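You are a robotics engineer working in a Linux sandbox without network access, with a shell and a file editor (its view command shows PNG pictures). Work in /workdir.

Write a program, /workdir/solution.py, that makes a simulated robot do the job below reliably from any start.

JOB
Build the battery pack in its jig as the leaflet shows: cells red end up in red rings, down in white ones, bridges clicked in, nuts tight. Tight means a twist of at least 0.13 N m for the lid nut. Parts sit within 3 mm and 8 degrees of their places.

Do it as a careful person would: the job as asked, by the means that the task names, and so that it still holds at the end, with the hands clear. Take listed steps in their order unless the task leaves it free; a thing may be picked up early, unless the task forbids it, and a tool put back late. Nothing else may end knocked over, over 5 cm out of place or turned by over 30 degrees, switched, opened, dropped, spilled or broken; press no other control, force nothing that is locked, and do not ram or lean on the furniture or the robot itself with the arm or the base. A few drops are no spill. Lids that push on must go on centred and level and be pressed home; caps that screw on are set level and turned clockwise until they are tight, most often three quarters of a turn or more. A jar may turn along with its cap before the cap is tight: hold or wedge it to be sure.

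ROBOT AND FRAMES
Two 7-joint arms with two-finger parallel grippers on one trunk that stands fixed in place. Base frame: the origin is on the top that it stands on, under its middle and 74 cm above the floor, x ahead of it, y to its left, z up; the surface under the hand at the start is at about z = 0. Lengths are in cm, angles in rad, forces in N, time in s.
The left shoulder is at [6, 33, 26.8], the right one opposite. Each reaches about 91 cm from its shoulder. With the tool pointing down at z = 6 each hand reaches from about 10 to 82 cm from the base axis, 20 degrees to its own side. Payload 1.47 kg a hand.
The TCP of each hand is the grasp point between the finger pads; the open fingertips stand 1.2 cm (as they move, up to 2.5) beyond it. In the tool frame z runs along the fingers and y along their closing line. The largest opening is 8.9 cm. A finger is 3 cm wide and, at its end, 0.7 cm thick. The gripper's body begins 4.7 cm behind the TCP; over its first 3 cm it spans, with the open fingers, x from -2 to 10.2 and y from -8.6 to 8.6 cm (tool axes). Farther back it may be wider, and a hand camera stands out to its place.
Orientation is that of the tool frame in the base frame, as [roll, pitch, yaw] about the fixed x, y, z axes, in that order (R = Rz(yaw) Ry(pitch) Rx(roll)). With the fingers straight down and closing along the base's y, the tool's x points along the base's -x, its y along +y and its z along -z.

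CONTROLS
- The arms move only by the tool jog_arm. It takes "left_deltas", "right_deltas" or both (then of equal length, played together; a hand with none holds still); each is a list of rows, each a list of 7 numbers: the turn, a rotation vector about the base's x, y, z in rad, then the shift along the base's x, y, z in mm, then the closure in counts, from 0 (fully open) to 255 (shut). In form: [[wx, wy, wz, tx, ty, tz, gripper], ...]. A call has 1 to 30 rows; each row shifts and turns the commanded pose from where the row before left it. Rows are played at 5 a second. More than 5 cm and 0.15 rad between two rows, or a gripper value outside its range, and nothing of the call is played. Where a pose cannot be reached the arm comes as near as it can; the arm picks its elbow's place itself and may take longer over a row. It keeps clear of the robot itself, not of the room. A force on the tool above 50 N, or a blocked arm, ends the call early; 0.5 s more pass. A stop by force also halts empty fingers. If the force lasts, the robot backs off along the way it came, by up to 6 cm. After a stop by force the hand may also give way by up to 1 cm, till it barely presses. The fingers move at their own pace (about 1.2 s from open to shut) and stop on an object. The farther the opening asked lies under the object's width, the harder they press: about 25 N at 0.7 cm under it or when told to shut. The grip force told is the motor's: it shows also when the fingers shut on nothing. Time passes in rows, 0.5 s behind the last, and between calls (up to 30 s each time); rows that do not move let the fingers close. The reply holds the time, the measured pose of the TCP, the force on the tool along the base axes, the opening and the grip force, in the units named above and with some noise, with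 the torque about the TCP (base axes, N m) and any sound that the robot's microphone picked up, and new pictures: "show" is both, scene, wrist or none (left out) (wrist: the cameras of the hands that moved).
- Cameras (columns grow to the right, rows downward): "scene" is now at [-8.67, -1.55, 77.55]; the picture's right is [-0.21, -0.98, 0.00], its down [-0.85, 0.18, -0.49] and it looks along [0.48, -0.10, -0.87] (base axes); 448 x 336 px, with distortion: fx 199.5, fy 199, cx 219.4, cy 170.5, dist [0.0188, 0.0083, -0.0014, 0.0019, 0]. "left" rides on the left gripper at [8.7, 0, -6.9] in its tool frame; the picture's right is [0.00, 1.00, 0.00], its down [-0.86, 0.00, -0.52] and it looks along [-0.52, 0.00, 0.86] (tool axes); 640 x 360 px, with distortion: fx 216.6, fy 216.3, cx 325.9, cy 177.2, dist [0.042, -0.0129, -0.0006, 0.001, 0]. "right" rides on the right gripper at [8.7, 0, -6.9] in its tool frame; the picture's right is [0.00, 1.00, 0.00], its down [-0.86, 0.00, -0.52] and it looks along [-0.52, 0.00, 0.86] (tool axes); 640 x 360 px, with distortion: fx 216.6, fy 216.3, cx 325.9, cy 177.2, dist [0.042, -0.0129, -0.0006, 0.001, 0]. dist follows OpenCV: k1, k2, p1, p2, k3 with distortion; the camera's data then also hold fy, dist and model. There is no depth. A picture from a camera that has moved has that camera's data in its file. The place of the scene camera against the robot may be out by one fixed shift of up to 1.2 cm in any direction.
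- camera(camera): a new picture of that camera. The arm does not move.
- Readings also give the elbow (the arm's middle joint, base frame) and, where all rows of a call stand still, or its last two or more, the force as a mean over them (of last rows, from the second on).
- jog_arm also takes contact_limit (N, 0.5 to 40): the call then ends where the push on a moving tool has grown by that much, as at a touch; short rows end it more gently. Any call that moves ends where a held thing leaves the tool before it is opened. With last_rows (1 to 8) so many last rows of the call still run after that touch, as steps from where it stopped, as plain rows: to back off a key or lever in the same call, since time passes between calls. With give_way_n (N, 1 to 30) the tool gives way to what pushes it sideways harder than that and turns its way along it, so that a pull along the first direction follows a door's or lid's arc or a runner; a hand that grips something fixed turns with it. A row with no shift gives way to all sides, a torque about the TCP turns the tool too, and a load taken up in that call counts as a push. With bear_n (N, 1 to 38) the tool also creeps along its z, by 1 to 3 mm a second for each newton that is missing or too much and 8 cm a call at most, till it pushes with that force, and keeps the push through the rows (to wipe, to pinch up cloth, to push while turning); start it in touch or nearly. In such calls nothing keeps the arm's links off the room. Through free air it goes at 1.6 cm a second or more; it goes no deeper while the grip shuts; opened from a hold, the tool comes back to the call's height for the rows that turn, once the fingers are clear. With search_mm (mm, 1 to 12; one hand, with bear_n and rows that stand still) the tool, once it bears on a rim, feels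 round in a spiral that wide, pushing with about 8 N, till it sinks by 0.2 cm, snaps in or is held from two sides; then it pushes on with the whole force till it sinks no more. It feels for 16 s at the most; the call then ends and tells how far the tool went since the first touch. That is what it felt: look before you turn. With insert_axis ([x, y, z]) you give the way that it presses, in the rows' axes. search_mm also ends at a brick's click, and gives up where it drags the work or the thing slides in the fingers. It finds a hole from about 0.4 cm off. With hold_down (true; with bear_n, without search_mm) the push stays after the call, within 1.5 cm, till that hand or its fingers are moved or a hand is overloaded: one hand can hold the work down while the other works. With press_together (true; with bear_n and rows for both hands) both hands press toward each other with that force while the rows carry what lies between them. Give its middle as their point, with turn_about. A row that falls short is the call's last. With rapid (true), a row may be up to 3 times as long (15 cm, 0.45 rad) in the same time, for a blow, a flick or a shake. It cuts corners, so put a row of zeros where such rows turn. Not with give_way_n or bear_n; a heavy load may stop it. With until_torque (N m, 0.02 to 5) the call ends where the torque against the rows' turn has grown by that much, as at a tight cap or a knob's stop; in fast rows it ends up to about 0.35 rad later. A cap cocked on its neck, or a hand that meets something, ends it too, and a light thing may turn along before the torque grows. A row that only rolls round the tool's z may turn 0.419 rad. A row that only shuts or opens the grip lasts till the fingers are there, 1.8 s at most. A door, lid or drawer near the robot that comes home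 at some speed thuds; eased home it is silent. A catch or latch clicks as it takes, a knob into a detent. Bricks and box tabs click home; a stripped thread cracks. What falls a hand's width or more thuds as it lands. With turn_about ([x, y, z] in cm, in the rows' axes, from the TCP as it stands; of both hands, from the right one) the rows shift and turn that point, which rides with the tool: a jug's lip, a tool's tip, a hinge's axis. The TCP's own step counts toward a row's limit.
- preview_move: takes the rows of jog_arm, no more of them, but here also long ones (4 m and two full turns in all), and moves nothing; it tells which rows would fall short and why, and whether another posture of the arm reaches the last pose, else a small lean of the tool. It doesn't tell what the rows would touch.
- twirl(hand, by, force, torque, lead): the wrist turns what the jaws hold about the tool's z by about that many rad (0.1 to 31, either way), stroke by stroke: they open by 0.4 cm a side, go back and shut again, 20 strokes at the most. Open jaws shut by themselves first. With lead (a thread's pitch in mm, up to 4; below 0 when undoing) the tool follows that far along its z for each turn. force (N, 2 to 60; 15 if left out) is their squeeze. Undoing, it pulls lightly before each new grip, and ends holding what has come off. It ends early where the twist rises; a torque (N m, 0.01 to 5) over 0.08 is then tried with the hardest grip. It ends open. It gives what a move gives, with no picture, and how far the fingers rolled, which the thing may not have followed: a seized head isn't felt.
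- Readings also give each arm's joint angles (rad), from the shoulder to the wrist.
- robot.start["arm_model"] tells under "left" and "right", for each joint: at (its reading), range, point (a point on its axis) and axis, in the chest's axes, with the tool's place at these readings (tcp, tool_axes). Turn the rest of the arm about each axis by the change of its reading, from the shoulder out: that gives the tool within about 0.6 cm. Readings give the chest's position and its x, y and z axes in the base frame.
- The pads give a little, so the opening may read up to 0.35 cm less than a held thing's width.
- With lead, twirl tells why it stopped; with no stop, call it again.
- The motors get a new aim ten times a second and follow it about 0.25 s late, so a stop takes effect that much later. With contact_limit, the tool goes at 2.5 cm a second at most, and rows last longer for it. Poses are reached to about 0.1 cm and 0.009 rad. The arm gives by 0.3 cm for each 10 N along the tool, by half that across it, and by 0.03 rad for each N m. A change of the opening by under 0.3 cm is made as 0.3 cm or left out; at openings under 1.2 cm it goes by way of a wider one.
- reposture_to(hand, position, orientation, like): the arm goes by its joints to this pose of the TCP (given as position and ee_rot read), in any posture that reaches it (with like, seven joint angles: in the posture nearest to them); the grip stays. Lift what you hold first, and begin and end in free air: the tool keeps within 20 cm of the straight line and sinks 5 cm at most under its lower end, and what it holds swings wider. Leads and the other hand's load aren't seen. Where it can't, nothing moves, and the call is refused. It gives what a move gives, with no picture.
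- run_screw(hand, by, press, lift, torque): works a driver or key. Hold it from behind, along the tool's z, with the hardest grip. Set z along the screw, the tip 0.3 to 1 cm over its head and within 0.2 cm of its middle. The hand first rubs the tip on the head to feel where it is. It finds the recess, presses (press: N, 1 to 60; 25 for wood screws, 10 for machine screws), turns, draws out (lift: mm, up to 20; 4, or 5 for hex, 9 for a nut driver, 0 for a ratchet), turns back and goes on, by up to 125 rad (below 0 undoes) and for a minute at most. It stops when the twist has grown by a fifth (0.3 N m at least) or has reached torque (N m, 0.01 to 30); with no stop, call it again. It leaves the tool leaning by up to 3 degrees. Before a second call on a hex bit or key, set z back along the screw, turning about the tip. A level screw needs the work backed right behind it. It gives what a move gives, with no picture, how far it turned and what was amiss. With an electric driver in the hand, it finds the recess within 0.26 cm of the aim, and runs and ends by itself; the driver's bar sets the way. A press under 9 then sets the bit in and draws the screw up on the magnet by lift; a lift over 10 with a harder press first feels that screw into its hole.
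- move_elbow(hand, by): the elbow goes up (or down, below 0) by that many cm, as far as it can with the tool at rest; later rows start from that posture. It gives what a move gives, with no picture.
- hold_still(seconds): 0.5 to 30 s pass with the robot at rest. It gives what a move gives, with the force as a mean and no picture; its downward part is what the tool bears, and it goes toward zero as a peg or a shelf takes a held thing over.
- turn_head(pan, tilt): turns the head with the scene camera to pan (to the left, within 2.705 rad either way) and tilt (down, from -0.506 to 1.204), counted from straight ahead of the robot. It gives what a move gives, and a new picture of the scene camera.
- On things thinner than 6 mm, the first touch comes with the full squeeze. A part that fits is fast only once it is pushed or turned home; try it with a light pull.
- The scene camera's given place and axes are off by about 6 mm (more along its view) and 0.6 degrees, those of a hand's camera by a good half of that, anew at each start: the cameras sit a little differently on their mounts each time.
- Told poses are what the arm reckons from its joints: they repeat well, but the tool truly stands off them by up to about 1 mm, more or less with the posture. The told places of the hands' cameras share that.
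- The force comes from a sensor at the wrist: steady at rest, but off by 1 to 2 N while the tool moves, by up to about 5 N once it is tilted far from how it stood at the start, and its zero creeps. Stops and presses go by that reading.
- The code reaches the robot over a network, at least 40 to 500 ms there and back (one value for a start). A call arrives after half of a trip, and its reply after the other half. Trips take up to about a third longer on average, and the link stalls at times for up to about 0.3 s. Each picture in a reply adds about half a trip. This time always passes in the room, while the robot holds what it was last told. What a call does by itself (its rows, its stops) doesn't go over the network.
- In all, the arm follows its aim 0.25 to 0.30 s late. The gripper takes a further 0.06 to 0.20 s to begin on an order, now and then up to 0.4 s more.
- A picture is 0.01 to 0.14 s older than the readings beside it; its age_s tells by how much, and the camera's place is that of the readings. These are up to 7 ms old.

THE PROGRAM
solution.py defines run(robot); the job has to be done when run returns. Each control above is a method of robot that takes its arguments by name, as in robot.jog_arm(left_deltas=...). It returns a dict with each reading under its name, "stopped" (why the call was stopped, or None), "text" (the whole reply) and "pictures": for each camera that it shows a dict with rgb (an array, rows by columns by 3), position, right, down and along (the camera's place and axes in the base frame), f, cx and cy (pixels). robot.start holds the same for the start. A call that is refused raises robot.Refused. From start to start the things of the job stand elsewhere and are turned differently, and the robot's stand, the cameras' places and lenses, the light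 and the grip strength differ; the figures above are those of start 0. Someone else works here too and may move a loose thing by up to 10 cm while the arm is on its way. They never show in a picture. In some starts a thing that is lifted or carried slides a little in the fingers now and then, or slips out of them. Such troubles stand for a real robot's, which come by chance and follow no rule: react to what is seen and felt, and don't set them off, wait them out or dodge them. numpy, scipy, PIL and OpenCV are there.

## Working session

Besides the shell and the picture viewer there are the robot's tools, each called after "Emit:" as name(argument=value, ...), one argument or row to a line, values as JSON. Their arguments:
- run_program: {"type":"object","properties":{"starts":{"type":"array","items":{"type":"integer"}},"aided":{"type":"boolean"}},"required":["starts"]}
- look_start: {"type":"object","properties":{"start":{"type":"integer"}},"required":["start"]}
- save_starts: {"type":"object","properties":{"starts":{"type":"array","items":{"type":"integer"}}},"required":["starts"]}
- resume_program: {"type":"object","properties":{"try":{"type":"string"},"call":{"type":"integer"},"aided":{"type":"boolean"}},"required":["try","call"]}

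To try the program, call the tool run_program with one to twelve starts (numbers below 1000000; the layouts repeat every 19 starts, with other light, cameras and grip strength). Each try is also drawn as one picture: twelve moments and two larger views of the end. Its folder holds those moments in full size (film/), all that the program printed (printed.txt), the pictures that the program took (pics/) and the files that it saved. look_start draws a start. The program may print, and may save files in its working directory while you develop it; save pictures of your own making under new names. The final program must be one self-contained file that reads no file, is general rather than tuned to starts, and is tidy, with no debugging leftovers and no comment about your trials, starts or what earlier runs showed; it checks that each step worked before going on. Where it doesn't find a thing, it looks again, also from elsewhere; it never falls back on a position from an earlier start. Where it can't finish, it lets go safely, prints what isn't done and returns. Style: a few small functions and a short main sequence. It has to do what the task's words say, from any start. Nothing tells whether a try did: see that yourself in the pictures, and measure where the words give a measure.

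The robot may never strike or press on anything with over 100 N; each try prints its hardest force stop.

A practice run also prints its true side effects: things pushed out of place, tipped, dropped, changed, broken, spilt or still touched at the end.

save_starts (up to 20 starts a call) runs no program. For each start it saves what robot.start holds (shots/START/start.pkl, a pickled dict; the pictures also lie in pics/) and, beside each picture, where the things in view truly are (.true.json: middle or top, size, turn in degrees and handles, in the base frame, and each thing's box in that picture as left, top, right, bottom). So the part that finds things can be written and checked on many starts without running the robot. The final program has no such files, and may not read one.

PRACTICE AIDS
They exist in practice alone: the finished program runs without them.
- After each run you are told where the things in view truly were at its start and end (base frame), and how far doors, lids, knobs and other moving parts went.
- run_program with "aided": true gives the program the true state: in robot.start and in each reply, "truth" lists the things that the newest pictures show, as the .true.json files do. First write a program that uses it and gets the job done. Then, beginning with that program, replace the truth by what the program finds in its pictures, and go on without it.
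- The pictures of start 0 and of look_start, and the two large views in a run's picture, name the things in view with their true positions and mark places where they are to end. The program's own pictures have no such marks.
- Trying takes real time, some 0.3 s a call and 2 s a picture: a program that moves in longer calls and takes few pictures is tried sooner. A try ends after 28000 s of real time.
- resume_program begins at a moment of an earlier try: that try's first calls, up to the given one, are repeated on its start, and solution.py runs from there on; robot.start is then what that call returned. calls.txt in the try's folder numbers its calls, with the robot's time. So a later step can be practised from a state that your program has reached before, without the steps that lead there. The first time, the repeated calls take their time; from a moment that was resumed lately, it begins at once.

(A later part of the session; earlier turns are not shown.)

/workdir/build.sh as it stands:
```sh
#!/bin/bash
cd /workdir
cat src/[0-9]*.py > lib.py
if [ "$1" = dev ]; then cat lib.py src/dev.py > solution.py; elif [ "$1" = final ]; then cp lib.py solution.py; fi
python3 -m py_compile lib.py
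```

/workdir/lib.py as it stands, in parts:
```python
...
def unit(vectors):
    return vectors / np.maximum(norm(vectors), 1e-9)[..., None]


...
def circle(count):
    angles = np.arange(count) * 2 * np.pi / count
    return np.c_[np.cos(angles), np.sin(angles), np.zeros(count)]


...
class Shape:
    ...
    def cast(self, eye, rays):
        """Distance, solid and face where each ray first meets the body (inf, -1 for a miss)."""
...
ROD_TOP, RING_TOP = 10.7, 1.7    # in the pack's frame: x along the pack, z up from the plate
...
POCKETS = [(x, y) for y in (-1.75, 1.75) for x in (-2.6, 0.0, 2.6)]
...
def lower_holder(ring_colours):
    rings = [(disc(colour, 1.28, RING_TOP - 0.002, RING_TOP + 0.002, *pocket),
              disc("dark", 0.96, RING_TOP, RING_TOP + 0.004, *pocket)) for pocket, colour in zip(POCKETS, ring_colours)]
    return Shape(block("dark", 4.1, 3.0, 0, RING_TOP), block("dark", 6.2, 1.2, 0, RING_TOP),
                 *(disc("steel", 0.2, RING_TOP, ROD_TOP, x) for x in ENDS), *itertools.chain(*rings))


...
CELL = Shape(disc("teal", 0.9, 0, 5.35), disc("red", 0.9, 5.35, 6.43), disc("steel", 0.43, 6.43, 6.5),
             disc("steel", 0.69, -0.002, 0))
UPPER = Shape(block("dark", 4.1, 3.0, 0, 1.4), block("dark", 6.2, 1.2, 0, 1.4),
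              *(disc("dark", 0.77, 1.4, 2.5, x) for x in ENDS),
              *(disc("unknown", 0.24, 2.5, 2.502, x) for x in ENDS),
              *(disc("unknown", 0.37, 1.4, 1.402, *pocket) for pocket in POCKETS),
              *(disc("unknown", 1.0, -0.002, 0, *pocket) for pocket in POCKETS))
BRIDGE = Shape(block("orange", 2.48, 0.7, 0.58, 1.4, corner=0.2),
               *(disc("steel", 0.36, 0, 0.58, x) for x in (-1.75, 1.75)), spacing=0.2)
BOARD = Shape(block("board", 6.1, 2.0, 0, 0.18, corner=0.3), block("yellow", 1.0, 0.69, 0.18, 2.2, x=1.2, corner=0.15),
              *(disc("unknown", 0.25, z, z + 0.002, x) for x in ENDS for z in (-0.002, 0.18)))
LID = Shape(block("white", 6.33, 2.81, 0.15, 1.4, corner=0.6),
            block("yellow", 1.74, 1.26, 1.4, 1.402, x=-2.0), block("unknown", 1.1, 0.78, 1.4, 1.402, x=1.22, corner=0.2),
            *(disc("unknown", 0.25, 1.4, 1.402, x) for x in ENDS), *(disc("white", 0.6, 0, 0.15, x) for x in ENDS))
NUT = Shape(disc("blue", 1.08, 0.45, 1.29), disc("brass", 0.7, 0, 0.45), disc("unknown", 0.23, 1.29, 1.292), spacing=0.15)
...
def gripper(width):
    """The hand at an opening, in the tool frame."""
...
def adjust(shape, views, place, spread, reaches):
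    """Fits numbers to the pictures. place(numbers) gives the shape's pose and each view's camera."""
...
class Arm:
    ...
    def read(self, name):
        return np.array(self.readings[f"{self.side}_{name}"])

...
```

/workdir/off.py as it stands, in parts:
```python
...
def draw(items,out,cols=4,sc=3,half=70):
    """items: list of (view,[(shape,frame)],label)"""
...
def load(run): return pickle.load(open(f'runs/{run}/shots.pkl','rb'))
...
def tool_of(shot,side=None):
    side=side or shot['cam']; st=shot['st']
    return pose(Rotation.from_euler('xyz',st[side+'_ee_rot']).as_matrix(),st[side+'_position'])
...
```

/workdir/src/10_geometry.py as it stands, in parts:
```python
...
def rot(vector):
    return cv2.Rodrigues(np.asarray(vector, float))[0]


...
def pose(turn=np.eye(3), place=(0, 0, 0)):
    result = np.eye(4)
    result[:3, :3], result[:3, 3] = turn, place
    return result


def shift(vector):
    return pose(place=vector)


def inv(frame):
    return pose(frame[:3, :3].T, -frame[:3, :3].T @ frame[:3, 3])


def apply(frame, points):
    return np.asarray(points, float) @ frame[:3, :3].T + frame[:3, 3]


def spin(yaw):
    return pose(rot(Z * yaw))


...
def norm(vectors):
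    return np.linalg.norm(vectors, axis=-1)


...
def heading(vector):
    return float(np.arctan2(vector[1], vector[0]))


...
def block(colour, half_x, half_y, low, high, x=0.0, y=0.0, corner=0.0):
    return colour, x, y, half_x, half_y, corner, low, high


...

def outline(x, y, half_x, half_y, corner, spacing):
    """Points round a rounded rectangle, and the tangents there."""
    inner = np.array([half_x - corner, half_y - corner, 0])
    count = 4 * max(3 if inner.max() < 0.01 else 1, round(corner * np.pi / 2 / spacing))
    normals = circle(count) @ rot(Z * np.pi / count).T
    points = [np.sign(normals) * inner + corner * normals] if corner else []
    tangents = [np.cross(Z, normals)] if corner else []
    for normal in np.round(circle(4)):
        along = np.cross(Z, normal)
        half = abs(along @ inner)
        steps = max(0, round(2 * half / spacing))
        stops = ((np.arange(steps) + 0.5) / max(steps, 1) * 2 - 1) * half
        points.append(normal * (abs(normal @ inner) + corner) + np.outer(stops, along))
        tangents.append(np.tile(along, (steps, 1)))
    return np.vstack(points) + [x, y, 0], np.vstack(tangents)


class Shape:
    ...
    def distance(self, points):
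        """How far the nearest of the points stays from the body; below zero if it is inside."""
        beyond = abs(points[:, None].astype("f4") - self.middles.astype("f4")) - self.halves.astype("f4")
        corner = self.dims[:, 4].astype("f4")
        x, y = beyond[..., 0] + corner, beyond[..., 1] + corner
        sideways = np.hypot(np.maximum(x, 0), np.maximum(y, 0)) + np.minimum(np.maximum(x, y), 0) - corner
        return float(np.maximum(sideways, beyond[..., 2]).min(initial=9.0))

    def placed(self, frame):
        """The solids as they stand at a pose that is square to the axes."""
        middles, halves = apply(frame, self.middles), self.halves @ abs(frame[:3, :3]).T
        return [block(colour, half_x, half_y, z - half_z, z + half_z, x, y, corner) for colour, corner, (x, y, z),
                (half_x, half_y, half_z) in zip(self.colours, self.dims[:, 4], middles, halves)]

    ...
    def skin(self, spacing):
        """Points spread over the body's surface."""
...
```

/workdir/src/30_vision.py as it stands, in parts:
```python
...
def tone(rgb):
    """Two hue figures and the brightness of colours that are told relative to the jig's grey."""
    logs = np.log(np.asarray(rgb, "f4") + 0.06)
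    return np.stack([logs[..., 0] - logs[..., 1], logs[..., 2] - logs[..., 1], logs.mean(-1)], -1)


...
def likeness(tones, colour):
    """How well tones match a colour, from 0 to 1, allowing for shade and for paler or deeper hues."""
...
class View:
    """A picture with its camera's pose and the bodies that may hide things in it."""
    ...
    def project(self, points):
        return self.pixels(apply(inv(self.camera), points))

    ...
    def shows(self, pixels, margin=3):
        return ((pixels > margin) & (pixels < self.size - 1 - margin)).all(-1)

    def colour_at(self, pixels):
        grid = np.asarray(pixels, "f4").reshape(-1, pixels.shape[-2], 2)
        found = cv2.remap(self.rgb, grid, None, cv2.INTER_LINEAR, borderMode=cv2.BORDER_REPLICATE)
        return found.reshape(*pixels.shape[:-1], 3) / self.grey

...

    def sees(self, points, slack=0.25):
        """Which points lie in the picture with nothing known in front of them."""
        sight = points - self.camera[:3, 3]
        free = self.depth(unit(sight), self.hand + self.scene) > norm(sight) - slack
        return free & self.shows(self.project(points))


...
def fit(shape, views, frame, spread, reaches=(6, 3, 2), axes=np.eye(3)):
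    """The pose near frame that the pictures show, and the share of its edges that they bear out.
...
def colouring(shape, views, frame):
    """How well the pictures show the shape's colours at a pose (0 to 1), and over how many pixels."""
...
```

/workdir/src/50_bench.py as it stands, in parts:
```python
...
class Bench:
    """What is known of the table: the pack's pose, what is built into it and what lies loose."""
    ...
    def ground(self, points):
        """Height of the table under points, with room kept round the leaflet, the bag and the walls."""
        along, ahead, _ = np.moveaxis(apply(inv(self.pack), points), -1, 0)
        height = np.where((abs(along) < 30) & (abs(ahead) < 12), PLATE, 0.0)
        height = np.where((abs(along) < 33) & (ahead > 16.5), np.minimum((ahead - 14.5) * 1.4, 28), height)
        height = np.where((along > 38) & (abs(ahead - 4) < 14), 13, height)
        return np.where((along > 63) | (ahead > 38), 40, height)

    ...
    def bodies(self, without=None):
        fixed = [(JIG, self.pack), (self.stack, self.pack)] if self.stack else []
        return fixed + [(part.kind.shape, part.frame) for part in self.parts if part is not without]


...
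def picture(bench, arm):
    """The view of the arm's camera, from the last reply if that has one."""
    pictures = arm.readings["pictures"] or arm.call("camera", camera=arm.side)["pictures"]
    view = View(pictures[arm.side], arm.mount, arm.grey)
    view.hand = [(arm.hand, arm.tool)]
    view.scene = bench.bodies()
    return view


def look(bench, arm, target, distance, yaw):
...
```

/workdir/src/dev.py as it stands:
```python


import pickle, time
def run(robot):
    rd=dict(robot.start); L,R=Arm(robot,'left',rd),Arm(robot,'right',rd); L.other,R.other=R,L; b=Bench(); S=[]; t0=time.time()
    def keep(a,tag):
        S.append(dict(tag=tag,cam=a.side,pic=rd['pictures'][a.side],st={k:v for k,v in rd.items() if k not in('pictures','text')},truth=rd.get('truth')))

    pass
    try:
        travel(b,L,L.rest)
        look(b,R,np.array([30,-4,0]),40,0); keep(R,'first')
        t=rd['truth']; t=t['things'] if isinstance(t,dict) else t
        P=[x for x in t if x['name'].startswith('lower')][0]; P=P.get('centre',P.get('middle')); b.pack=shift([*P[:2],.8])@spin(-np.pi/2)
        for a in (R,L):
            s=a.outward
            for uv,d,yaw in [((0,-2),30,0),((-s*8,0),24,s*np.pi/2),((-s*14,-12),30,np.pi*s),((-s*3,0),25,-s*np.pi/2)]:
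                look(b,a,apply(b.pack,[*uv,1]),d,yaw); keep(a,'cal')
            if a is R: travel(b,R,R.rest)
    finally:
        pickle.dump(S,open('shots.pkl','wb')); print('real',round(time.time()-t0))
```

View /workdir/v/a.png

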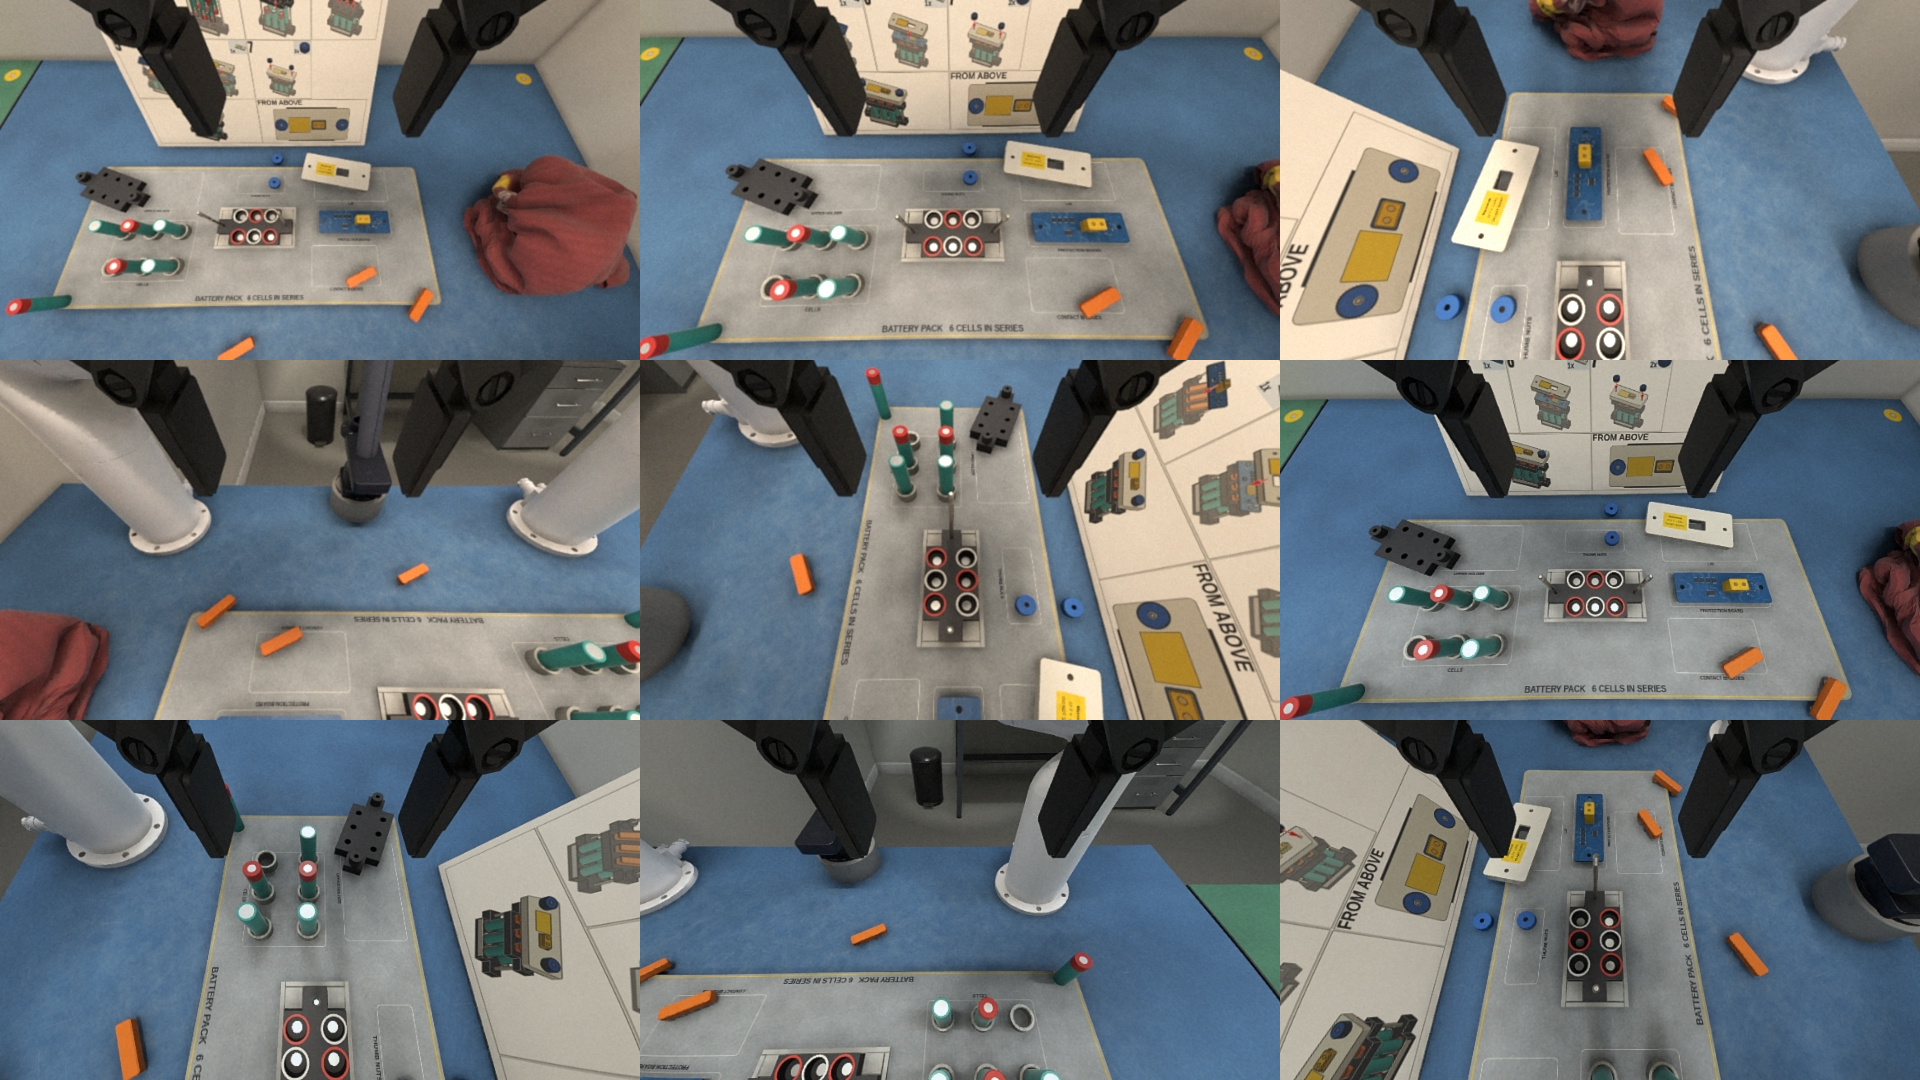

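View /workdir/v/b.png

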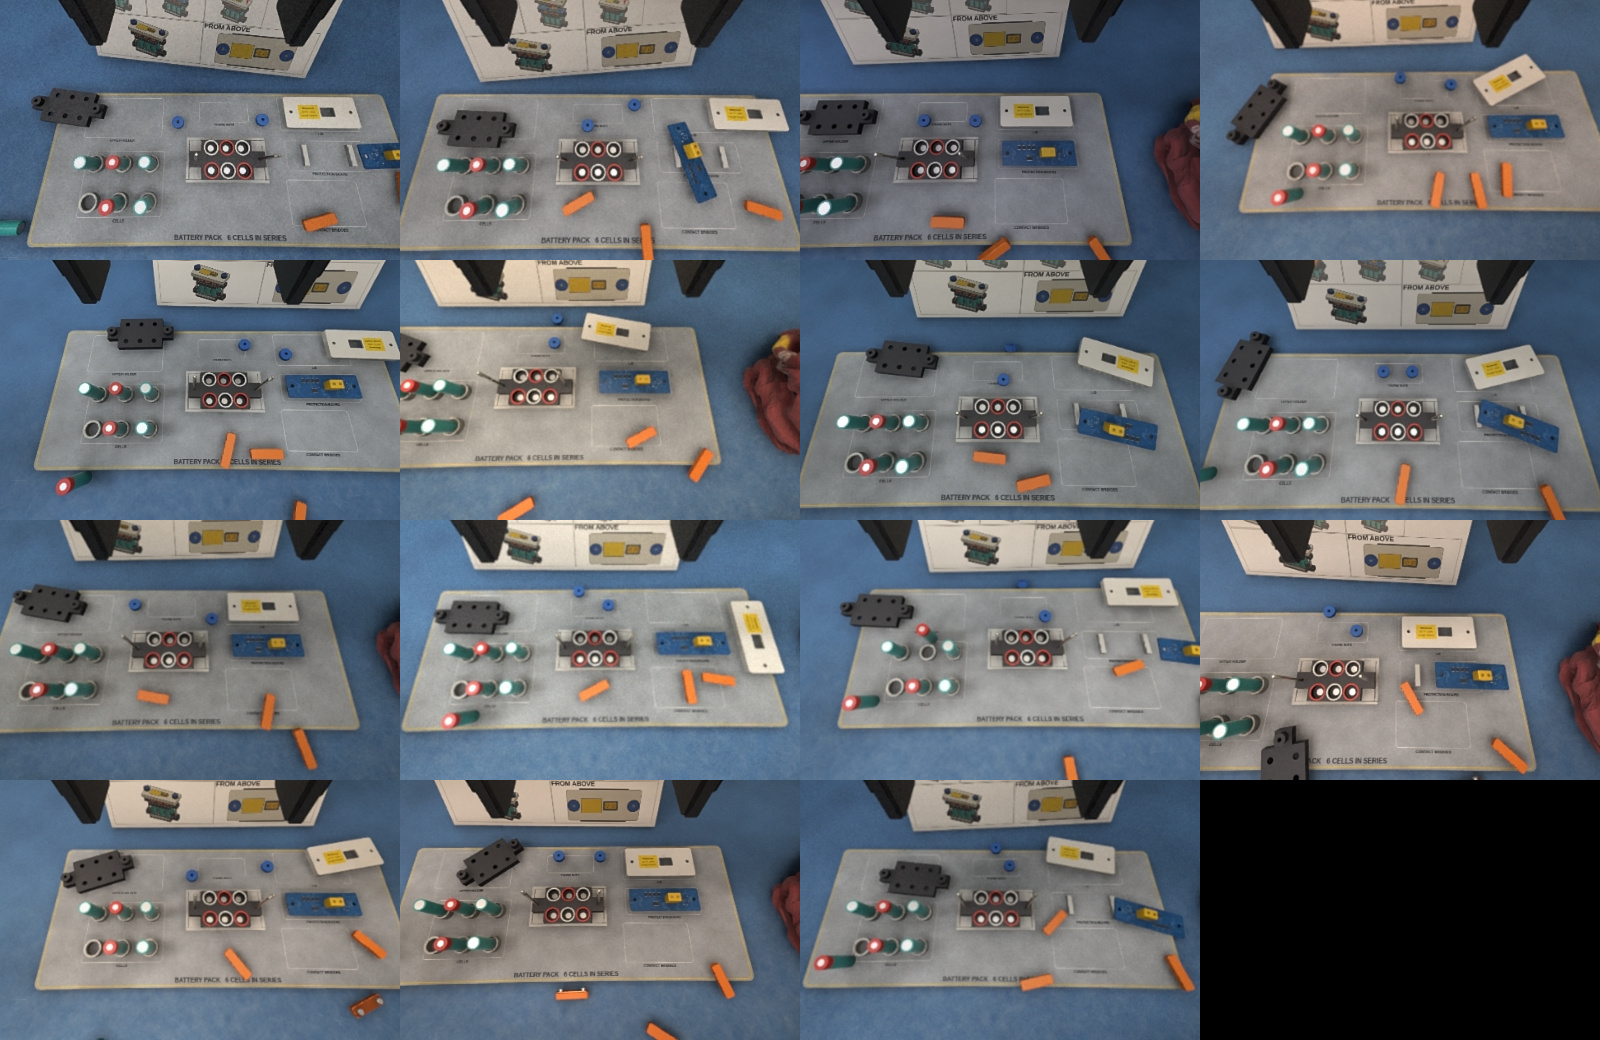

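```bash
cd /workdir; python3 - <<'E'
s=open('src/10_geometry.py').read()
s=s.replace('''def outline(x,''','''def beyond_outline(x, y, half_x, half_y, corner):
    """How far points lie outside a rounded rectangle round the origin."""
    x, y = abs(x) - half_x + corner, abs(y) - half_y + corner
    return np.hypot(np.maximum(x, 0), np.maximum(y, 0)) + np.minimum(np.maximum(x, y), 0) - corner


def outline(x,''')
a=s.index('        beyond = abs(points[:, None]'); b=s.index('    def placed')
s=s[:a]+'''        x, y, z = points.T.astype("f4")[:, None] - self.middles.T.astype("f4")[..., None]
        half_x, half_y, half_z, corner = np.c_[self.halves, self.dims[:, 4]].T.astype("f4")[..., None]
        return float(np.maximum(beyond_outline(x, y, half_x, half_y, corner), abs(z) - half_z).min(initial=9.0))

'''+s[b:]
s=s.replace('''        return [block(colour, half_x, half_y, z - half_z, z + half_z, x, y, corner) for colour, corner, (x, y, z),
                (half_x, half_y, half_z) in zip(self.colours, self.dims[:, 4], middles, halves)]''','''        corners = self.dims[:, 4] * abs(frame[2, 2])
        return [block(colour, half_x, half_y, z - half_z, z + half_z, x, y, corner) for colour, corner, (x, y, z),
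                (half_x, half_y, half_z) in zip(self.colours, corners, middles, halves)]''')
open('src/10_geometry.py','w').write(s)

s=open('src/30_vision.py').read()
s=s.replace('''    def sees(self''','''    def balance(self, points):
        """Takes the plate's grey from those of the points that show it."""
        pixels = self.project(points)
        colours = self.colour_at(pixels)[self.shows(pixels)] * self.grey
        tones = tone(colours / 138)
        plain = (norm(tones[:, :2]) < 0.25) & (tones[:, 2] > -0.55)
        if plain.sum() > 40:
            self.grey = np.median(colours[plain], 0)

    def unexplained(self, colour):
        """Two layers: how well each pixel matches the colour, and whether it is free of known bodies."""
        free = np.ones(self.rgb.shape[:2], "u1")
        for index, (shape, frame) in enumerate(self.hand + self.scene):
            for name, dims, (ring, _) in zip(shape.colours, shape.dims, shape.outlines):
                points = apply(inv(self.camera) @ frame, np.vstack([ring + Z * level for level in dims[5:]]))
                if (index < len(self.hand) or name == colour) and points[:, 2].min() > 0.5:
                    cv2.fillConvexPoly(free, cv2.convexHull(self.pixels(points).round().astype("i4")), 0)
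        free = cv2.erode(free, np.ones((3, 3), "u1"))
        return np.dstack([likeness(tone(self.rgb / self.grey), colour) * free, free]).astype("f4")

    def sees(self''')
open('src/30_vision.py','w').write(s)

s=open('src/50_bench.py').read()
s=s.replace('''    view.scene = bench.bodies()
''','''    view.scene = bench.bodies()
    view.balance(apply(bench.pack, np.mgrid[-29:30, -11:12, 0:1].reshape(3, -1).T))
    arm.grey = view.grey
''')
open('src/50_bench.py','w').write(s)
E
cat > src/25_kinds.py <<'E'


class Kind:
    """A sort of part: its shape, the colours that give it away and the ways in which it can lie."""

    def __init__(self, name, shape, keys, rests):
        self.name, self.shape, self.keys = name, shape, keys
        self.rests = [shift(-Z * apply(turn, shape.skin(0.4))[:, 2].min()) @ turn for turn in rests]


class Part:
    """A loose part and where it was last seen."""

    def __init__(self, kind, frame):
        self.kind, self.frame = kind, frame

    @property
    def middle(self):
        return apply(self.frame, self.kind.shape.middle)


UP, ROUND, OVER = np.eye(4), spin(np.pi), pose(rot(X * np.pi))
CELLS = Kind("cell", CELL, ("teal", "red"), (UP, OVER, pose(rot(Y * np.pi / 2)), pose(rot(-Y * np.pi / 2))))
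UPPERS = Kind("upper holder", UPPER, ("dark",), (UP, OVER))
BRIDGES = Kind("bridge", BRIDGE, ("orange",), (UP, OVER, pose(rot(X * np.pi / 2)), pose(rot(-X * np.pi / 2))))
BOARDS = Kind("board", BOARD, ("board", "yellow"), (UP, ROUND, OVER, ROUND @ OVER))
LIDS = Kind("lid", LID, ("white", "yellow"), (UP, ROUND, OVER, ROUND @ OVER))
NUTS = Kind("nut", NUT, ("blue",), (UP, OVER))
LOWERS = Kind("lower holder", lower_holder(["red", "white"] * 3), ("dark",), (UP, ROUND))
E
cat > src/60_finding.py <<'E'


# ---------------------------------------------------------------- finding things

GRAIN = 0.25


def stencil(solid, yaw):
    """A filter that answers to a solid's outline from above, at a turn."""
    _, x, y, half_x, half_y, corner = solid[:6]
    reach = int((np.hypot(abs(x) + half_x, abs(y) + half_y) + 1) / GRAIN)
    spots = np.mgrid[-reach:reach + 1, -reach:reach + 1].transpose(1, 2, 0) * GRAIN @ rot(Z * yaw)[:2, :2]
    beyond = beyond_outline(spots[..., 0] - x, spots[..., 1] - y, half_x, half_y, corner)
    inside, round_it = beyond < 0, (beyond > 0.3) & (beyond < 1)
    return (inside / inside.sum() - 0.7 * round_it / round_it.sum()).astype("f4")


def guesses(bench, views, kind, count, middle, reach):
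    """Rough poses at which the views show a kind's colours, for each way it can lie, the likeliest first."""
    spots = np.mgrid[-reach[0]:reach[0]:GRAIN, -reach[1]:reach[1]:GRAIN, 0:1][..., 0].transpose(1, 2, 0) + middle
    spots[..., 2] = bench.ground(spots)
    layers = {colour: [view.unexplained(colour) for view in views] for colour in kind.keys}

    @functools.cache
    def heat(colour, height):
        total = sum(cv2.remap(layer, view.project(spots + Z * height).astype("f4"), None, cv2.INTER_LINEAR)
                    for view, layer in zip(views, layers[colour]))
        return total[..., 0] / (total[..., 1] + 0.3) * (spots[..., 2] < 1)

    found = []
    for rest in kind.rests:
        keys = [next(solid for solid in kind.shape.placed(rest) if solid[0] == colour) for colour in kind.keys]
        heats = [np.mean([heat(colour, round(2 * (low + share * (high - low))) / 2) for share in (0.3, 0.7)], 0)
                 for colour, *_, low, high in keys]
        yaws = np.arange(12 if abs(keys[0][3] - keys[0][4]) > 0.1 else 1) * np.pi / 12
        scores = np.array([np.mean([cv2.filter2D(layer, -1, stencil(key, yaw)) for key, layer in zip(keys, heats)], 0)
                           for yaw in yaws])
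        for _ in range(count):
            turn, row, column = np.unravel_index(scores.argmax(), scores.shape)
            found.append((scores.max(), shift(spots[row, column]) @ spin(yaws[turn]) @ rest))
            scores[:, norm(spots[..., :2] - spots[row, column, :2]) < 0.5 + max(keys[0][3:5]) * 0.6] = 0
    found.sort(key=lambda guess: -guess[0])
    return [(score, frame) for score, frame in found if score > 0.05]
E
./build.sh; cat > t10.py <<'E'
from off import *
import glob,time
def views_of(run,b,mounts=None):
    out=[]
    for s in load(run):
        v=View(s['pic'],mounts[s['cam']] if mounts else np.eye(4)); v.hand=[(gripper(round(s['st'][s['cam']+'_gripper_width'],1)),tool_of(s))]; v.cam=s['cam']; v.truth=s['truth']
        v.balance(apply(b.pack, np.mgrid[-29:30, -11:12, 0:1].reshape(3, -1).T)); v.scene=b.bodies(); out.append(v)
    return out
RUNS=[r.split('/')[1] for r in sorted(glob.glob('runs/01[12]_*'))]
if __name__=='__main__':
  for run in RUNS:
    b=Bench(); V=views_of(run,b); t0=time.time()
    P=[x for x in V[0].truth if x['name'].startswith('lower')][0]['centre']
    G=guesses(b,V[:1],LOWERS,3,np.array([31,-4,0]),(12,22)); t1=time.time(); o=[]
    for sc,f in G:
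        f[2,3]=.8; f,sup=fit(LOWERS.shape,V[:1],f,(1,1,0.3,0,0,.2),(8,4,2)); c=colouring(LOWERS.shape,V[:1],f)[0]; o.append((sup*c,sc,sup,c,f))
    o.sort(key=lambda x:-x[0])
    print(run,V[0].grey.round(),f'{t1-t0:.1f} {time.time()-t1:.1f}',*[f"| {sc:.2f} {sup:.2f} {c:.2f} {(f[:2,3]-P[:2]).round(1)} {np.degrees(heading(f[:3,0])):.0f}" for _,sc,sup,c,f in o[:3]])
E
python3 t10.py
```

```text
011_start21 [134. 136. 136.] 0.2 0.7 | 0.47 0.25 0.74 [ 8.8 27. ] 82 | 0.49 0.25 0.74 [ 8.8 27. ] -98 | 0.33 0.20 0.69 [ 8.4 23.6] -95
011_start22 [140. 138. 137.] 0.2 0.9 | 0.42 0.23 0.79 [ 4.9 19.7] -92 | 0.38 0.19 0.74 [ 5.  21.9] -93 | 0.29 0.16 0.72 [ 6.5 19.8] 58
011_start23 [107. 108. 112.] 0.2 0.9 | 0.21 0.23 0.58 [-0.2 -2. ] 123 | 0.19 0.22 0.56 [ 1.  -4.7] 134 | 0.21 0.20 0.53 [-0.2 -2.1] -57
012_start24 [137. 128. 127.] 0.2 0.8 | 0.32 0.12 0.64 [ 4.5 27.6] -3 | 0.31 0.12 0.62 [ 4.4 27.5] -166 | 0.16 0.13 0.57 [ 1.9 27.3] 6
012_start25 [133. 136. 137.] 0.2 0.9 | 0.37 0.18 0.75 [ 9.7 15.8] 93 | 0.37 0.17 0.72 [ 9.8 15.5] -103 | 0.28 0.14 0.72 [ 9.4 13.2] 73
012_start26 [159. 152. 144.] 0.2 0.9 | 0.27 0.19 0.75 [  6.4 -14.9] 89 | 0.26 0.17 0.73 [  5.5 -14.9] -88 | 0.20 0.14 0.75 [  5.6 -12.1] -103
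012_start28 [122. 126. 125.] 0.2 0.7 | 0.48 0.21 0.75 [10.6 17.6] 83 | 0.48 0.21 0.73 [10.6 17.6] -97 | 0.42 0.19 0.72 [10.3 15.2] 83
012_start29 [134. 134. 134.] 0.1 0.9 | 0.18 0.18 0.51 [-0.6  1.7] 58 | 0.18 0.16 0.53 [-0.7 -2.3] 120 | 0.17 0.15 0.55 [ 1.  -4.4] 97
012_start30 [129. 127. 123.] 0.2 0.7 | 0.21 0.21 0.69 [ 1.5 -4.3] 91 | 0.21 0.20 0.69 [ 1.5 -4.3] -90 | 0.22 0.14 0.70 [ 1.5 -7.3] -87
012_start33 [162. 162. 156.] 0.1 0.8 | 0.40 0.27 0.80 [ 5.8 22.7] 89 | 0.40 0.26 0.80 [ 5.8 22.7] -91 | 0.36 0.20 0.76 [ 5.7 19.7] 87
012_start34 [151. 150. 145.] 0.2 0.7 | 0.36 0.18 0.78 [ 7.  24.9] 88 | 0.36 0.18 0.77 [ 7.  24.9] -92 | 0.28 0.11 0.65 [ 5.7 27.4] -107
012_start35 [152. 144. 137.] 0.2 0.6 | 0.19 0.20 0.55 [-0.4  1.6] 63 | 0.21 0.15 0.69 [-9.   8.3] -102 | 0.33 0.12 0.64 [-9.7  5.3] 89
012_start36 [151. 143. 138.] 0.1 0.6 | 0.33 0.28 0.81 [ 6.9 23.1] 108 | 0.33 0.27 0.81 [ 6.9 23.1] -72 | 0.33 0.13 0.59 [ 8.8 20.4] 15
012_start37 [138. 129. 125.] 0.1 0.8 | 0.35 0.18 0.76 [ 8.2 16. ] -52 | 0.26 0.15 0.60 [ 5.9 17.6] 137 | 0.20 0.14 0.59 [ 4.8 16.6] -155
012_start38 [136. 134. 130.] 0.2 0.9 | 0.40 0.28 0.81 [ 5.7 15. ] 84 | 0.40 0.27 0.81 [ 5.7 15. ] -97 | 0.37 0.19 0.82 [ 5.4 12.8] -96
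```

```bash
cd /workdir; sed -i '/^LOWERS = /d' src/25_kinds.py; cat >> src/60_finding.py <<'E'


def find_pack(bench, view):
    """Finds the lower holder by its rings, which are all bright in red light. Tells whether it did."""
    holder = lower_holder(["unknown"] * 6)
    spots = np.mgrid[-4.4:4.41:0.2, -3.4:3.41:0.2, RING_TOP:2].reshape(3, -1).T
    colours = holder.colours[holder.cast(100 * Z, unit(spots - 100 * Z))[1]].reshape(45, 35)
    pattern = cv2.GaussianBlur((colours != "dark").astype("f4"), (0, 0), 0.8)
    spots = np.mgrid[-30:30:0.2, -20:20:0.2, RING_TOP:2][..., 0].transpose(1, 2, 0)
    matches = []
    for yaw in np.arange(-0.6, 0.61, 0.1):
        frame = bench.pack @ spin(yaw)
        scores = cv2.matchTemplate(view.colour_at(view.project(apply(frame, spots)))[..., 0], pattern,
                                   cv2.TM_CCOEFF_NORMED)
        row, column = np.unravel_index(scores.argmax(), scores.shape)
        matches.append((scores.max(), frame @ shift(spots[row + 22, column + 17] * [1, 1, 0])))
    score, frame = max(matches, key=lambda match: match[0])
    if score > 0.45:
        bench.pack = fit(holder, [view], frame, (0.3, 0.3, 0, 0, 0, 0.1), (3, 2))[0]
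    return score


def ring_colours(view, pack):
    """For each pocket, by how much its ring is redder than the plate."""
    rings = np.array([circle(24) * 1.12 + [x, y, RING_TOP] for x, y in POCKETS])
    return np.median(tone(view.colour_at(view.project(apply(pack, rings))))[..., 0], 1)


def calibrate(bench, arm, views):
    """Finds how the camera sits on the hand, and the pack's exact pose, from views of it from all sides."""
    def place(numbers):
        mount = arm.mount @ pose(rot(numbers[3:6]), numbers[:3])
        return bench.pack @ shift([*numbers[6:8], 0]) @ spin(numbers[8]), [view.told @ mount for view in views]

    for view in views:
        view.scene = []
    numbers, support = adjust(bench.stack, views, place, [0.4] * 3 + [0.006] * 3 + [0.5, 0.5, 0.03], (8, 5, 3, 2, 2))
    bench.pack = place(numbers)[0]
    arm.mount = arm.mount @ pose(rot(numbers[3:6]), numbers[:3])
    return support
E
./build.sh; cat > t11.py <<'E'
from t10 import *
class A: pass
M={}
for run in RUNS:
    b=Bench(); V=views_of(run,b); t0=time.time()
    P=np.array([x for x in V[0].truth if x['name'].startswith('lower')][0]['centre'])
    sc=find_pack(b,V[0]); t1=time.time(); red=ring_colours(V[0],b.pack)
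    print(run[-2:],f'{sc:.2f}',(b.pack[:2,3]-P[:2]).round(2),f'{np.degrees(heading(b.pack[:3,0])):.1f}',red.round(1),end='')
    b.stack=lower_holder(['red' if r>.3 else 'white' for r in red]); V=views_of(run,b); M[run]={}
    for side in('right','left'):
        a=A(); a.mount=np.eye(4); W=[v for v in V if v.cam==side]; sup=calibrate(b,a,W); M[run][side]=a.mount; M[run]['pack']=b.pack
        e=[(fit(b.stack,[v],b.pack,(.2,.2,0,0,0,.02),(2,2))[0]-b.pack)[:2,3] for v in W]
        print(f' | {sup:.2f}',(b.pack[:2,3]-P[:2]).round(2),f'{np.degrees(heading(b.pack[:3,0])):.1f}',a.mount[:3,3].round(2),f'{abs(np.array(e)).max():.2f}',end='')
    print(f' {t1-t0:.1f} {time.time()-t1:.1f}')
pickle.dump(M,open('mounts.pkl','wb'))
E
python3 t11.py
```

```text
Traceback (most recent call last):
  File "/workdir/t11.py", line 7, in <module>
    sc=find_pack(b,V[0]); t1=time.time(); red=ring_colours(V[0],b.pack)
  File "/workdir/lib.py", line 824, in find_pack
    scores = cv2.matchTemplate(view.colour_at(view.project(apply(frame, spots)))[..., 0], pattern,
cv2.error: OpenCV(4.12.0) /io/opencv/modules/imgproc/src/templmatch.cpp:1168: error: (-215:Assertion failed) (depth == CV_8U || depth == CV_32F) && type == _templ.type() && _img.dims() <= 2 in function 'matchTemplate'
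```

```bash
cd /workdir; sed -i 's|return found.reshape(\*pixels.shape\[:-1\], 3) / self.grey|return found.reshape(*pixels.shape[:-1], 3) / self.grey.astype("f4")|' src/30_vision.py; ./build.sh; python3 t11.py
```

```text
21 0.67 [13.93  5.96] -94.3 [-0.3 -0.3 -0.3 -0.3 -0.3 -0.3] | 0.10 [14.09  6.15] -97.0 [ 0.17 -0.15 -0.07] 0.10 | 0.09 [14.14  6.22] -97.3 [ 0.02 -0.02 -0.18] 0.02 0.3 2.1
22 0.68 [ 13.74 -13.43] -84.1 [-0.3 -0.3 -0.3 -0.3 -0.3 -0.3] | 0.07 [ 13.89 -13.58] -83.3 [ 0.   -0.11  0.18] 0.05 | 0.07 [ 13.75 -13.53] -82.6 [-0.19 -0.28 -0.12] 0.03 0.5 1.9
23 0.63 [14.28 13.14] -90.2 [-0.3 -0.3 -0.3 -0.3 -0.3 -0.3] | 0.08 [14.44 13.55] -89.7 [0.11 0.04 0.2 ] 0.03 | 0.07 [14.61 13.5 ] -89.9 [-0.09 -0.11  0.04] 0.05 0.4 2.1
24 0.56 [  0.12 -14.28] -100.9 [-0.1 -0.3 -0.  -0.  -0.2 -0. ] | 0.12 [  0.29 -14.21] -102.0 [-0.08 -0.19  0.14] 0.04 | 0.10 [  0.53 -14.05] -103.1 [ 0.16 -0.09  0.05] 0.03 0.4 2.0
25 0.58 [ 13.28 -14.21] -84.1 [-0.3 -0.3 -0.3 -0.3 -0.3 -0.2] | 0.09 [ 13.32 -14.13] -85.0 [0.02 0.01 0.16] 0.05 | 0.12 [ 13.82 -14.56] -83.1 [-0.09  0.21  0.14] 0.02 0.3 1.9
26 0.56 [13.94 11.59] -101.5 [-0.3 -0.3 -0.1 -0.  -0.2 -0.3] | 0.10 [14.24 11.43] -101.8 [-0.08 -0.22  0.01] 0.06 | 0.10 [14.22 11.54] -101.6 [ 0.12 -0.37  0.24] 0.03 0.3 2.0
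28 0.52 [ 15.98 -17.87] -89.6 [-0.3 -0.2 -0.3 -0.3 -0.3 -0.3] | 0.07 [ 16.47 -17.76] -88.7 [ 0.14 -0.09  0.23] 0.05 | 0.10 [ 16.16 -17.44] -88.1 [ 0.05 -0.11 -0.34] 0.03 0.4 2.3
29 0.66 [ 13.33 -11.14] -90.6 [-0.3 -0.3 -0.3 -0.3 -0.3 -0.3] | 0.10 [ 13.43 -11.19] -91.2 [-0.02  0.1   0.18] 0.09 | 0.12 [ 13.76 -11.23] -90.6 [-0.17 -0.19  0.14] 0.04 0.5 2.1
30 0.56 [ 7.89 19.64] -102.7 [0. 0. 0. 0. 0. 0.] | 0.20 [ 8.58 20.24] -101.6 [0.15 0.16 0.07] 0.14 | 0.20 [ 8.88 20.56] -100.6 [ 0.17  0.13 -0.32] 0.04 0.4 2.2
33 0.59 [ 5.71 22.05] -90.4 [0. 0. 0. 0. 0. 0.] | 0.31 [ 5.86 22.74] -91.2 [-0.26  0.22 -0.65] 0.02 | 0.23 [ 6.11 22.96] -92.3 [-0.2   0.04 -0.58] 0.04 0.3 2.0
34 0.59 [ 6.83 24.8 ] -95.6 [0. 0. 0. 0. 0. 0.] | 0.20 [ 6.91 25.56] -93.1 [ 0.24 -0.06 -0.26] 0.01 | 0.19 [ 6.86 25.76] -93.1 [-0.04  0.02  0.2 ] 0.00 0.4 2.3
35 0.60 [ 14.1  -17.35] -90.8 [-0.3 -0.3 -0.3 -0.3 -0.3 -0.3] | 0.08 [ 14.11 -17.52] -90.6 [-0.01 -0.09  0.45] 0.12 | 0.09 [ 14.19 -18.04] -90.6 [-0.09  0.12  0.26] 0.02 0.4 1.9
36 0.56 [  0.45 -13.99] -101.8 [-0.1 -0.3 -0.  -0.  -0.2 -0.1] | 0.12 [  0.52 -14.04] -101.7 [ 0.07 -0.15 -0.02] 0.05 | 0.12 [  0.72 -14.12] -100.9 [-0.15  0.03  0.08] 0.03 0.4 2.1
37 0.56 [ 13.69 -12.74] -81.4 [-0.1 -0.2 -0.3 -0.3 -0.3 -0.2] | 0.08 [ 13.81 -12.87] -81.8 [-0.03  0.06  0.08] 0.05 | 0.10 [ 13.63 -12.88] -81.4 [-0.05 -0.23 -0.08] 0.02 0.4 1.8
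38 0.71 [ 5.4  14.65] -97.2 [0. 0. 0. 0. 0. 0.] | 0.30 [ 5.71 15.08] -96.5 [-0.1   0.01 -0.8 ] 0.02 | 0.30 [ 5.41 14.96] -96.2 [ 0.15  0.24 -0.56] 0.08 0.3 1.6
```

```bash
cd /workdir; python3 - <<'E'
s=open('src/60_finding.py').read()
a=s.index('    spots = np.mgrid[-4.4'); b=s.index('    spots = np.mgrid[-30:30')
s=s[:a]+'''    spots = np.mgrid[-4:4.1:0.2, -3:3.1:0.2].transpose(1, 2, 0)
    radii = norm(spots[:, :, None] - POCKETS).min(2)
    pattern = (np.exp(-((radii - 1.12) / 0.25) ** 2) + 0.4 * (radii < 0.45)).astype("f4")
'''+s[b:]
s=s.replace("spots[row + 22, column + 17]","spots[row + 20, column + 15]")
open('src/60_finding.py','w').write(s)
E
./build.sh; python3 t11.py
```

```text
21 0.47 [-0.18  0.04] -90.3 [0.4 0.  0.5 0.  0.5 0. ] | 0.67 [0.02 0.05] -89.9 [ 0.23 -0.01 -0.21] 0.06 | 0.66 [-0.08  0.1 ] -90.1 [ 0.27  0.16 -0.07] 0.01 0.4 2.5
22 0.53 [-0.28 -0.37] -89.9 [0.5 0.  0.5 0.  0.5 0. ] | 0.64 [-0.   -0.11] -89.8 [ 0.24  0.29 -0.07] 0.04 | 0.65 [-0.05  0.02] -90.1 [ 0.09 -0.33 -0.28] 0.03 0.4 2.3
23 0.51 [ 0.08 -0.05] -90.2 [0.5 0.  0.5 0.  0.5 0. ] | 0.64 [ 0.07 -0.08] -90.0 [-0.17 -0.05 -0.38] 0.04 | 0.64 [0.18 0.05] -90.1 [ 0.02  0.04 -0.21] 0.03 0.4 2.2
24 0.49 [-0.63 -0.15] -90.0 [0.5 0.  0.5 0.  0.5 0. ] | 0.60 [-0.12 -0.05] -90.0 [-0.07  0.32 -0.17] 0.05 | 0.64 [ 0.1  -0.18] -89.7 [-0.07  0.14 -0.12] 0.05 0.4 2.3
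25 0.62 [-0.36  0.05] -90.4 [0.5 0.  0.5 0.  0.5 0. ] | 0.64 [ 0.04 -0.08] -90.2 [-0.11 -0.07  0.07] 0.03 | 0.68 [-0.05  0.11] -90.0 [-0.03 -0.03 -0.85] 0.03 0.4 2.2
26 0.55 [0.29 0.38] -90.1 [0.5 0.  0.5 0.  0.5 0. ] | 0.61 [-0.03 -0.01] -90.0 [-0.12 -0.1   0.16] 0.05 | 0.64 [ 0.04 -0.1 ] -90.1 [ 0.16 -0.25 -0.26] 0.03 0.3 2.4
28 0.51 [ 0.11 -0.15] -90.3 [0.5 0.  0.5 0.  0.5 0. ] | 0.62 [-0.01  0.04] -90.0 [ 0.2  -0.26 -0.05] 0.07 | 0.66 [-0.1   0.07] -89.9 [ 0.55  0.14 -0.22] 0.02 0.4 2.2
29 0.49 [-0.3  -0.17] -90.4 [0.5 0.  0.5 0.  0.5 0. ] | 0.66 [-0.02 -0.12] -89.9 [ 0.23  0.04 -0.02] 0.06 | 0.67 [ 0.03 -0.07] -90.3 [ 0.09  0.06 -0.41] 0.01 0.4 2.5
30 0.54 [-0.3  -0.42] -90.0 [0.6 0.  0.5 0.  0.5 0. ] | 0.62 [-0.02 -0.04] -90.0 [ 0.57 -0.02  0.22] 0.06 | 0.69 [ 0.15 -0.03] -90.0 [ 0.2   0.04 -0.24] 0.05 0.3 2.3
33 0.61 [-0.11  0.24] -89.5 [0.5 0.  0.5 0.  0.5 0. ] | 0.61 [-0.04  0.04] -89.8 [-0.24  0.06 -0.1 ] 0.03 | 0.67 [-0.16 -0.1 ] -90.1 [-0.07  0.1  -0.43] 0.03 0.3 2.0
34 0.60 [ 0.1  -0.16] -89.7 [0.5 0.  0.5 0.  0.5 0. ] | 0.63 [0.04 0.04] -90.0 [ 0.17 -0.14  0.04] 0.02 | 0.67 [-0.18  0.17] -90.3 [-0.16 -0.08  0.57] 0.05 0.4 2.3
35 0.49 [-0.26 -0.27] -90.5 [0.5 0.  0.5 0.  0.5 0. ] | 0.44 [-0.18 -0.28] -90.5 [0.12 0.12 0.47] 0.08 | 0.64 [-0.17  0.07] -90.2 [ 0.2   0.28 -0.14] 0.04 0.4 2.5
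36 0.60 [-0.19  0.19] -89.8 [ 0.5 -0.   0.5  0.   0.5  0. ] | 0.60 [-0.02  0.03] -90.0 [0.06 0.09 0.11] 0.06 | 0.66 [-0.01  0.11] -90.0 [0.01 0.05 0.22] 0.03 0.4 2.2
37 0.57 [ 0.62 -0.05] -89.7 [0.5 0.  0.5 0.  0.5 0. ] | 0.59 [0.04 0.06] -89.7 [ 0.06 -0.2  -0.5 ] 0.16 | 0.69 [-0.08  0.07] -89.9 [ 0.13 -0.09  0.08] 0.04 0.4 1.9
38 0.49 [-0.01  0.13] -90.5 [0.5 0.  0.5 0.  0.5 0. ] | 0.61 [-0.    0.13] -90.5 [-0.05 -0.2  -0.54] 0.03 | 0.65 [-0.24  0.04] -90.5 [ 0.13 -0.1  -0.3 ] 0.02 0.4 2.4
```

```bash
cd /workdir; cat > t12.py <<'E'
from t10 import *
M=pickle.load(open('mounts.pkl','rb')); items=[]
for run in ('012_start35','012_start34'):
    b=Bench(); b.pack=M[run]['pack']; b.stack=lower_holder(['red','white']*3); V=views_of(run,b,M[run])
    for v in V[1:5] if run[-2:]=='35' else V[5:]: v.scene=[]; items.append((v,[(b.stack,b.pack)],run[-2:]+v.cam))
draw(items,'v/a.png',4,3,75)
E
python3 t12.py
```

```text
(no output)
```

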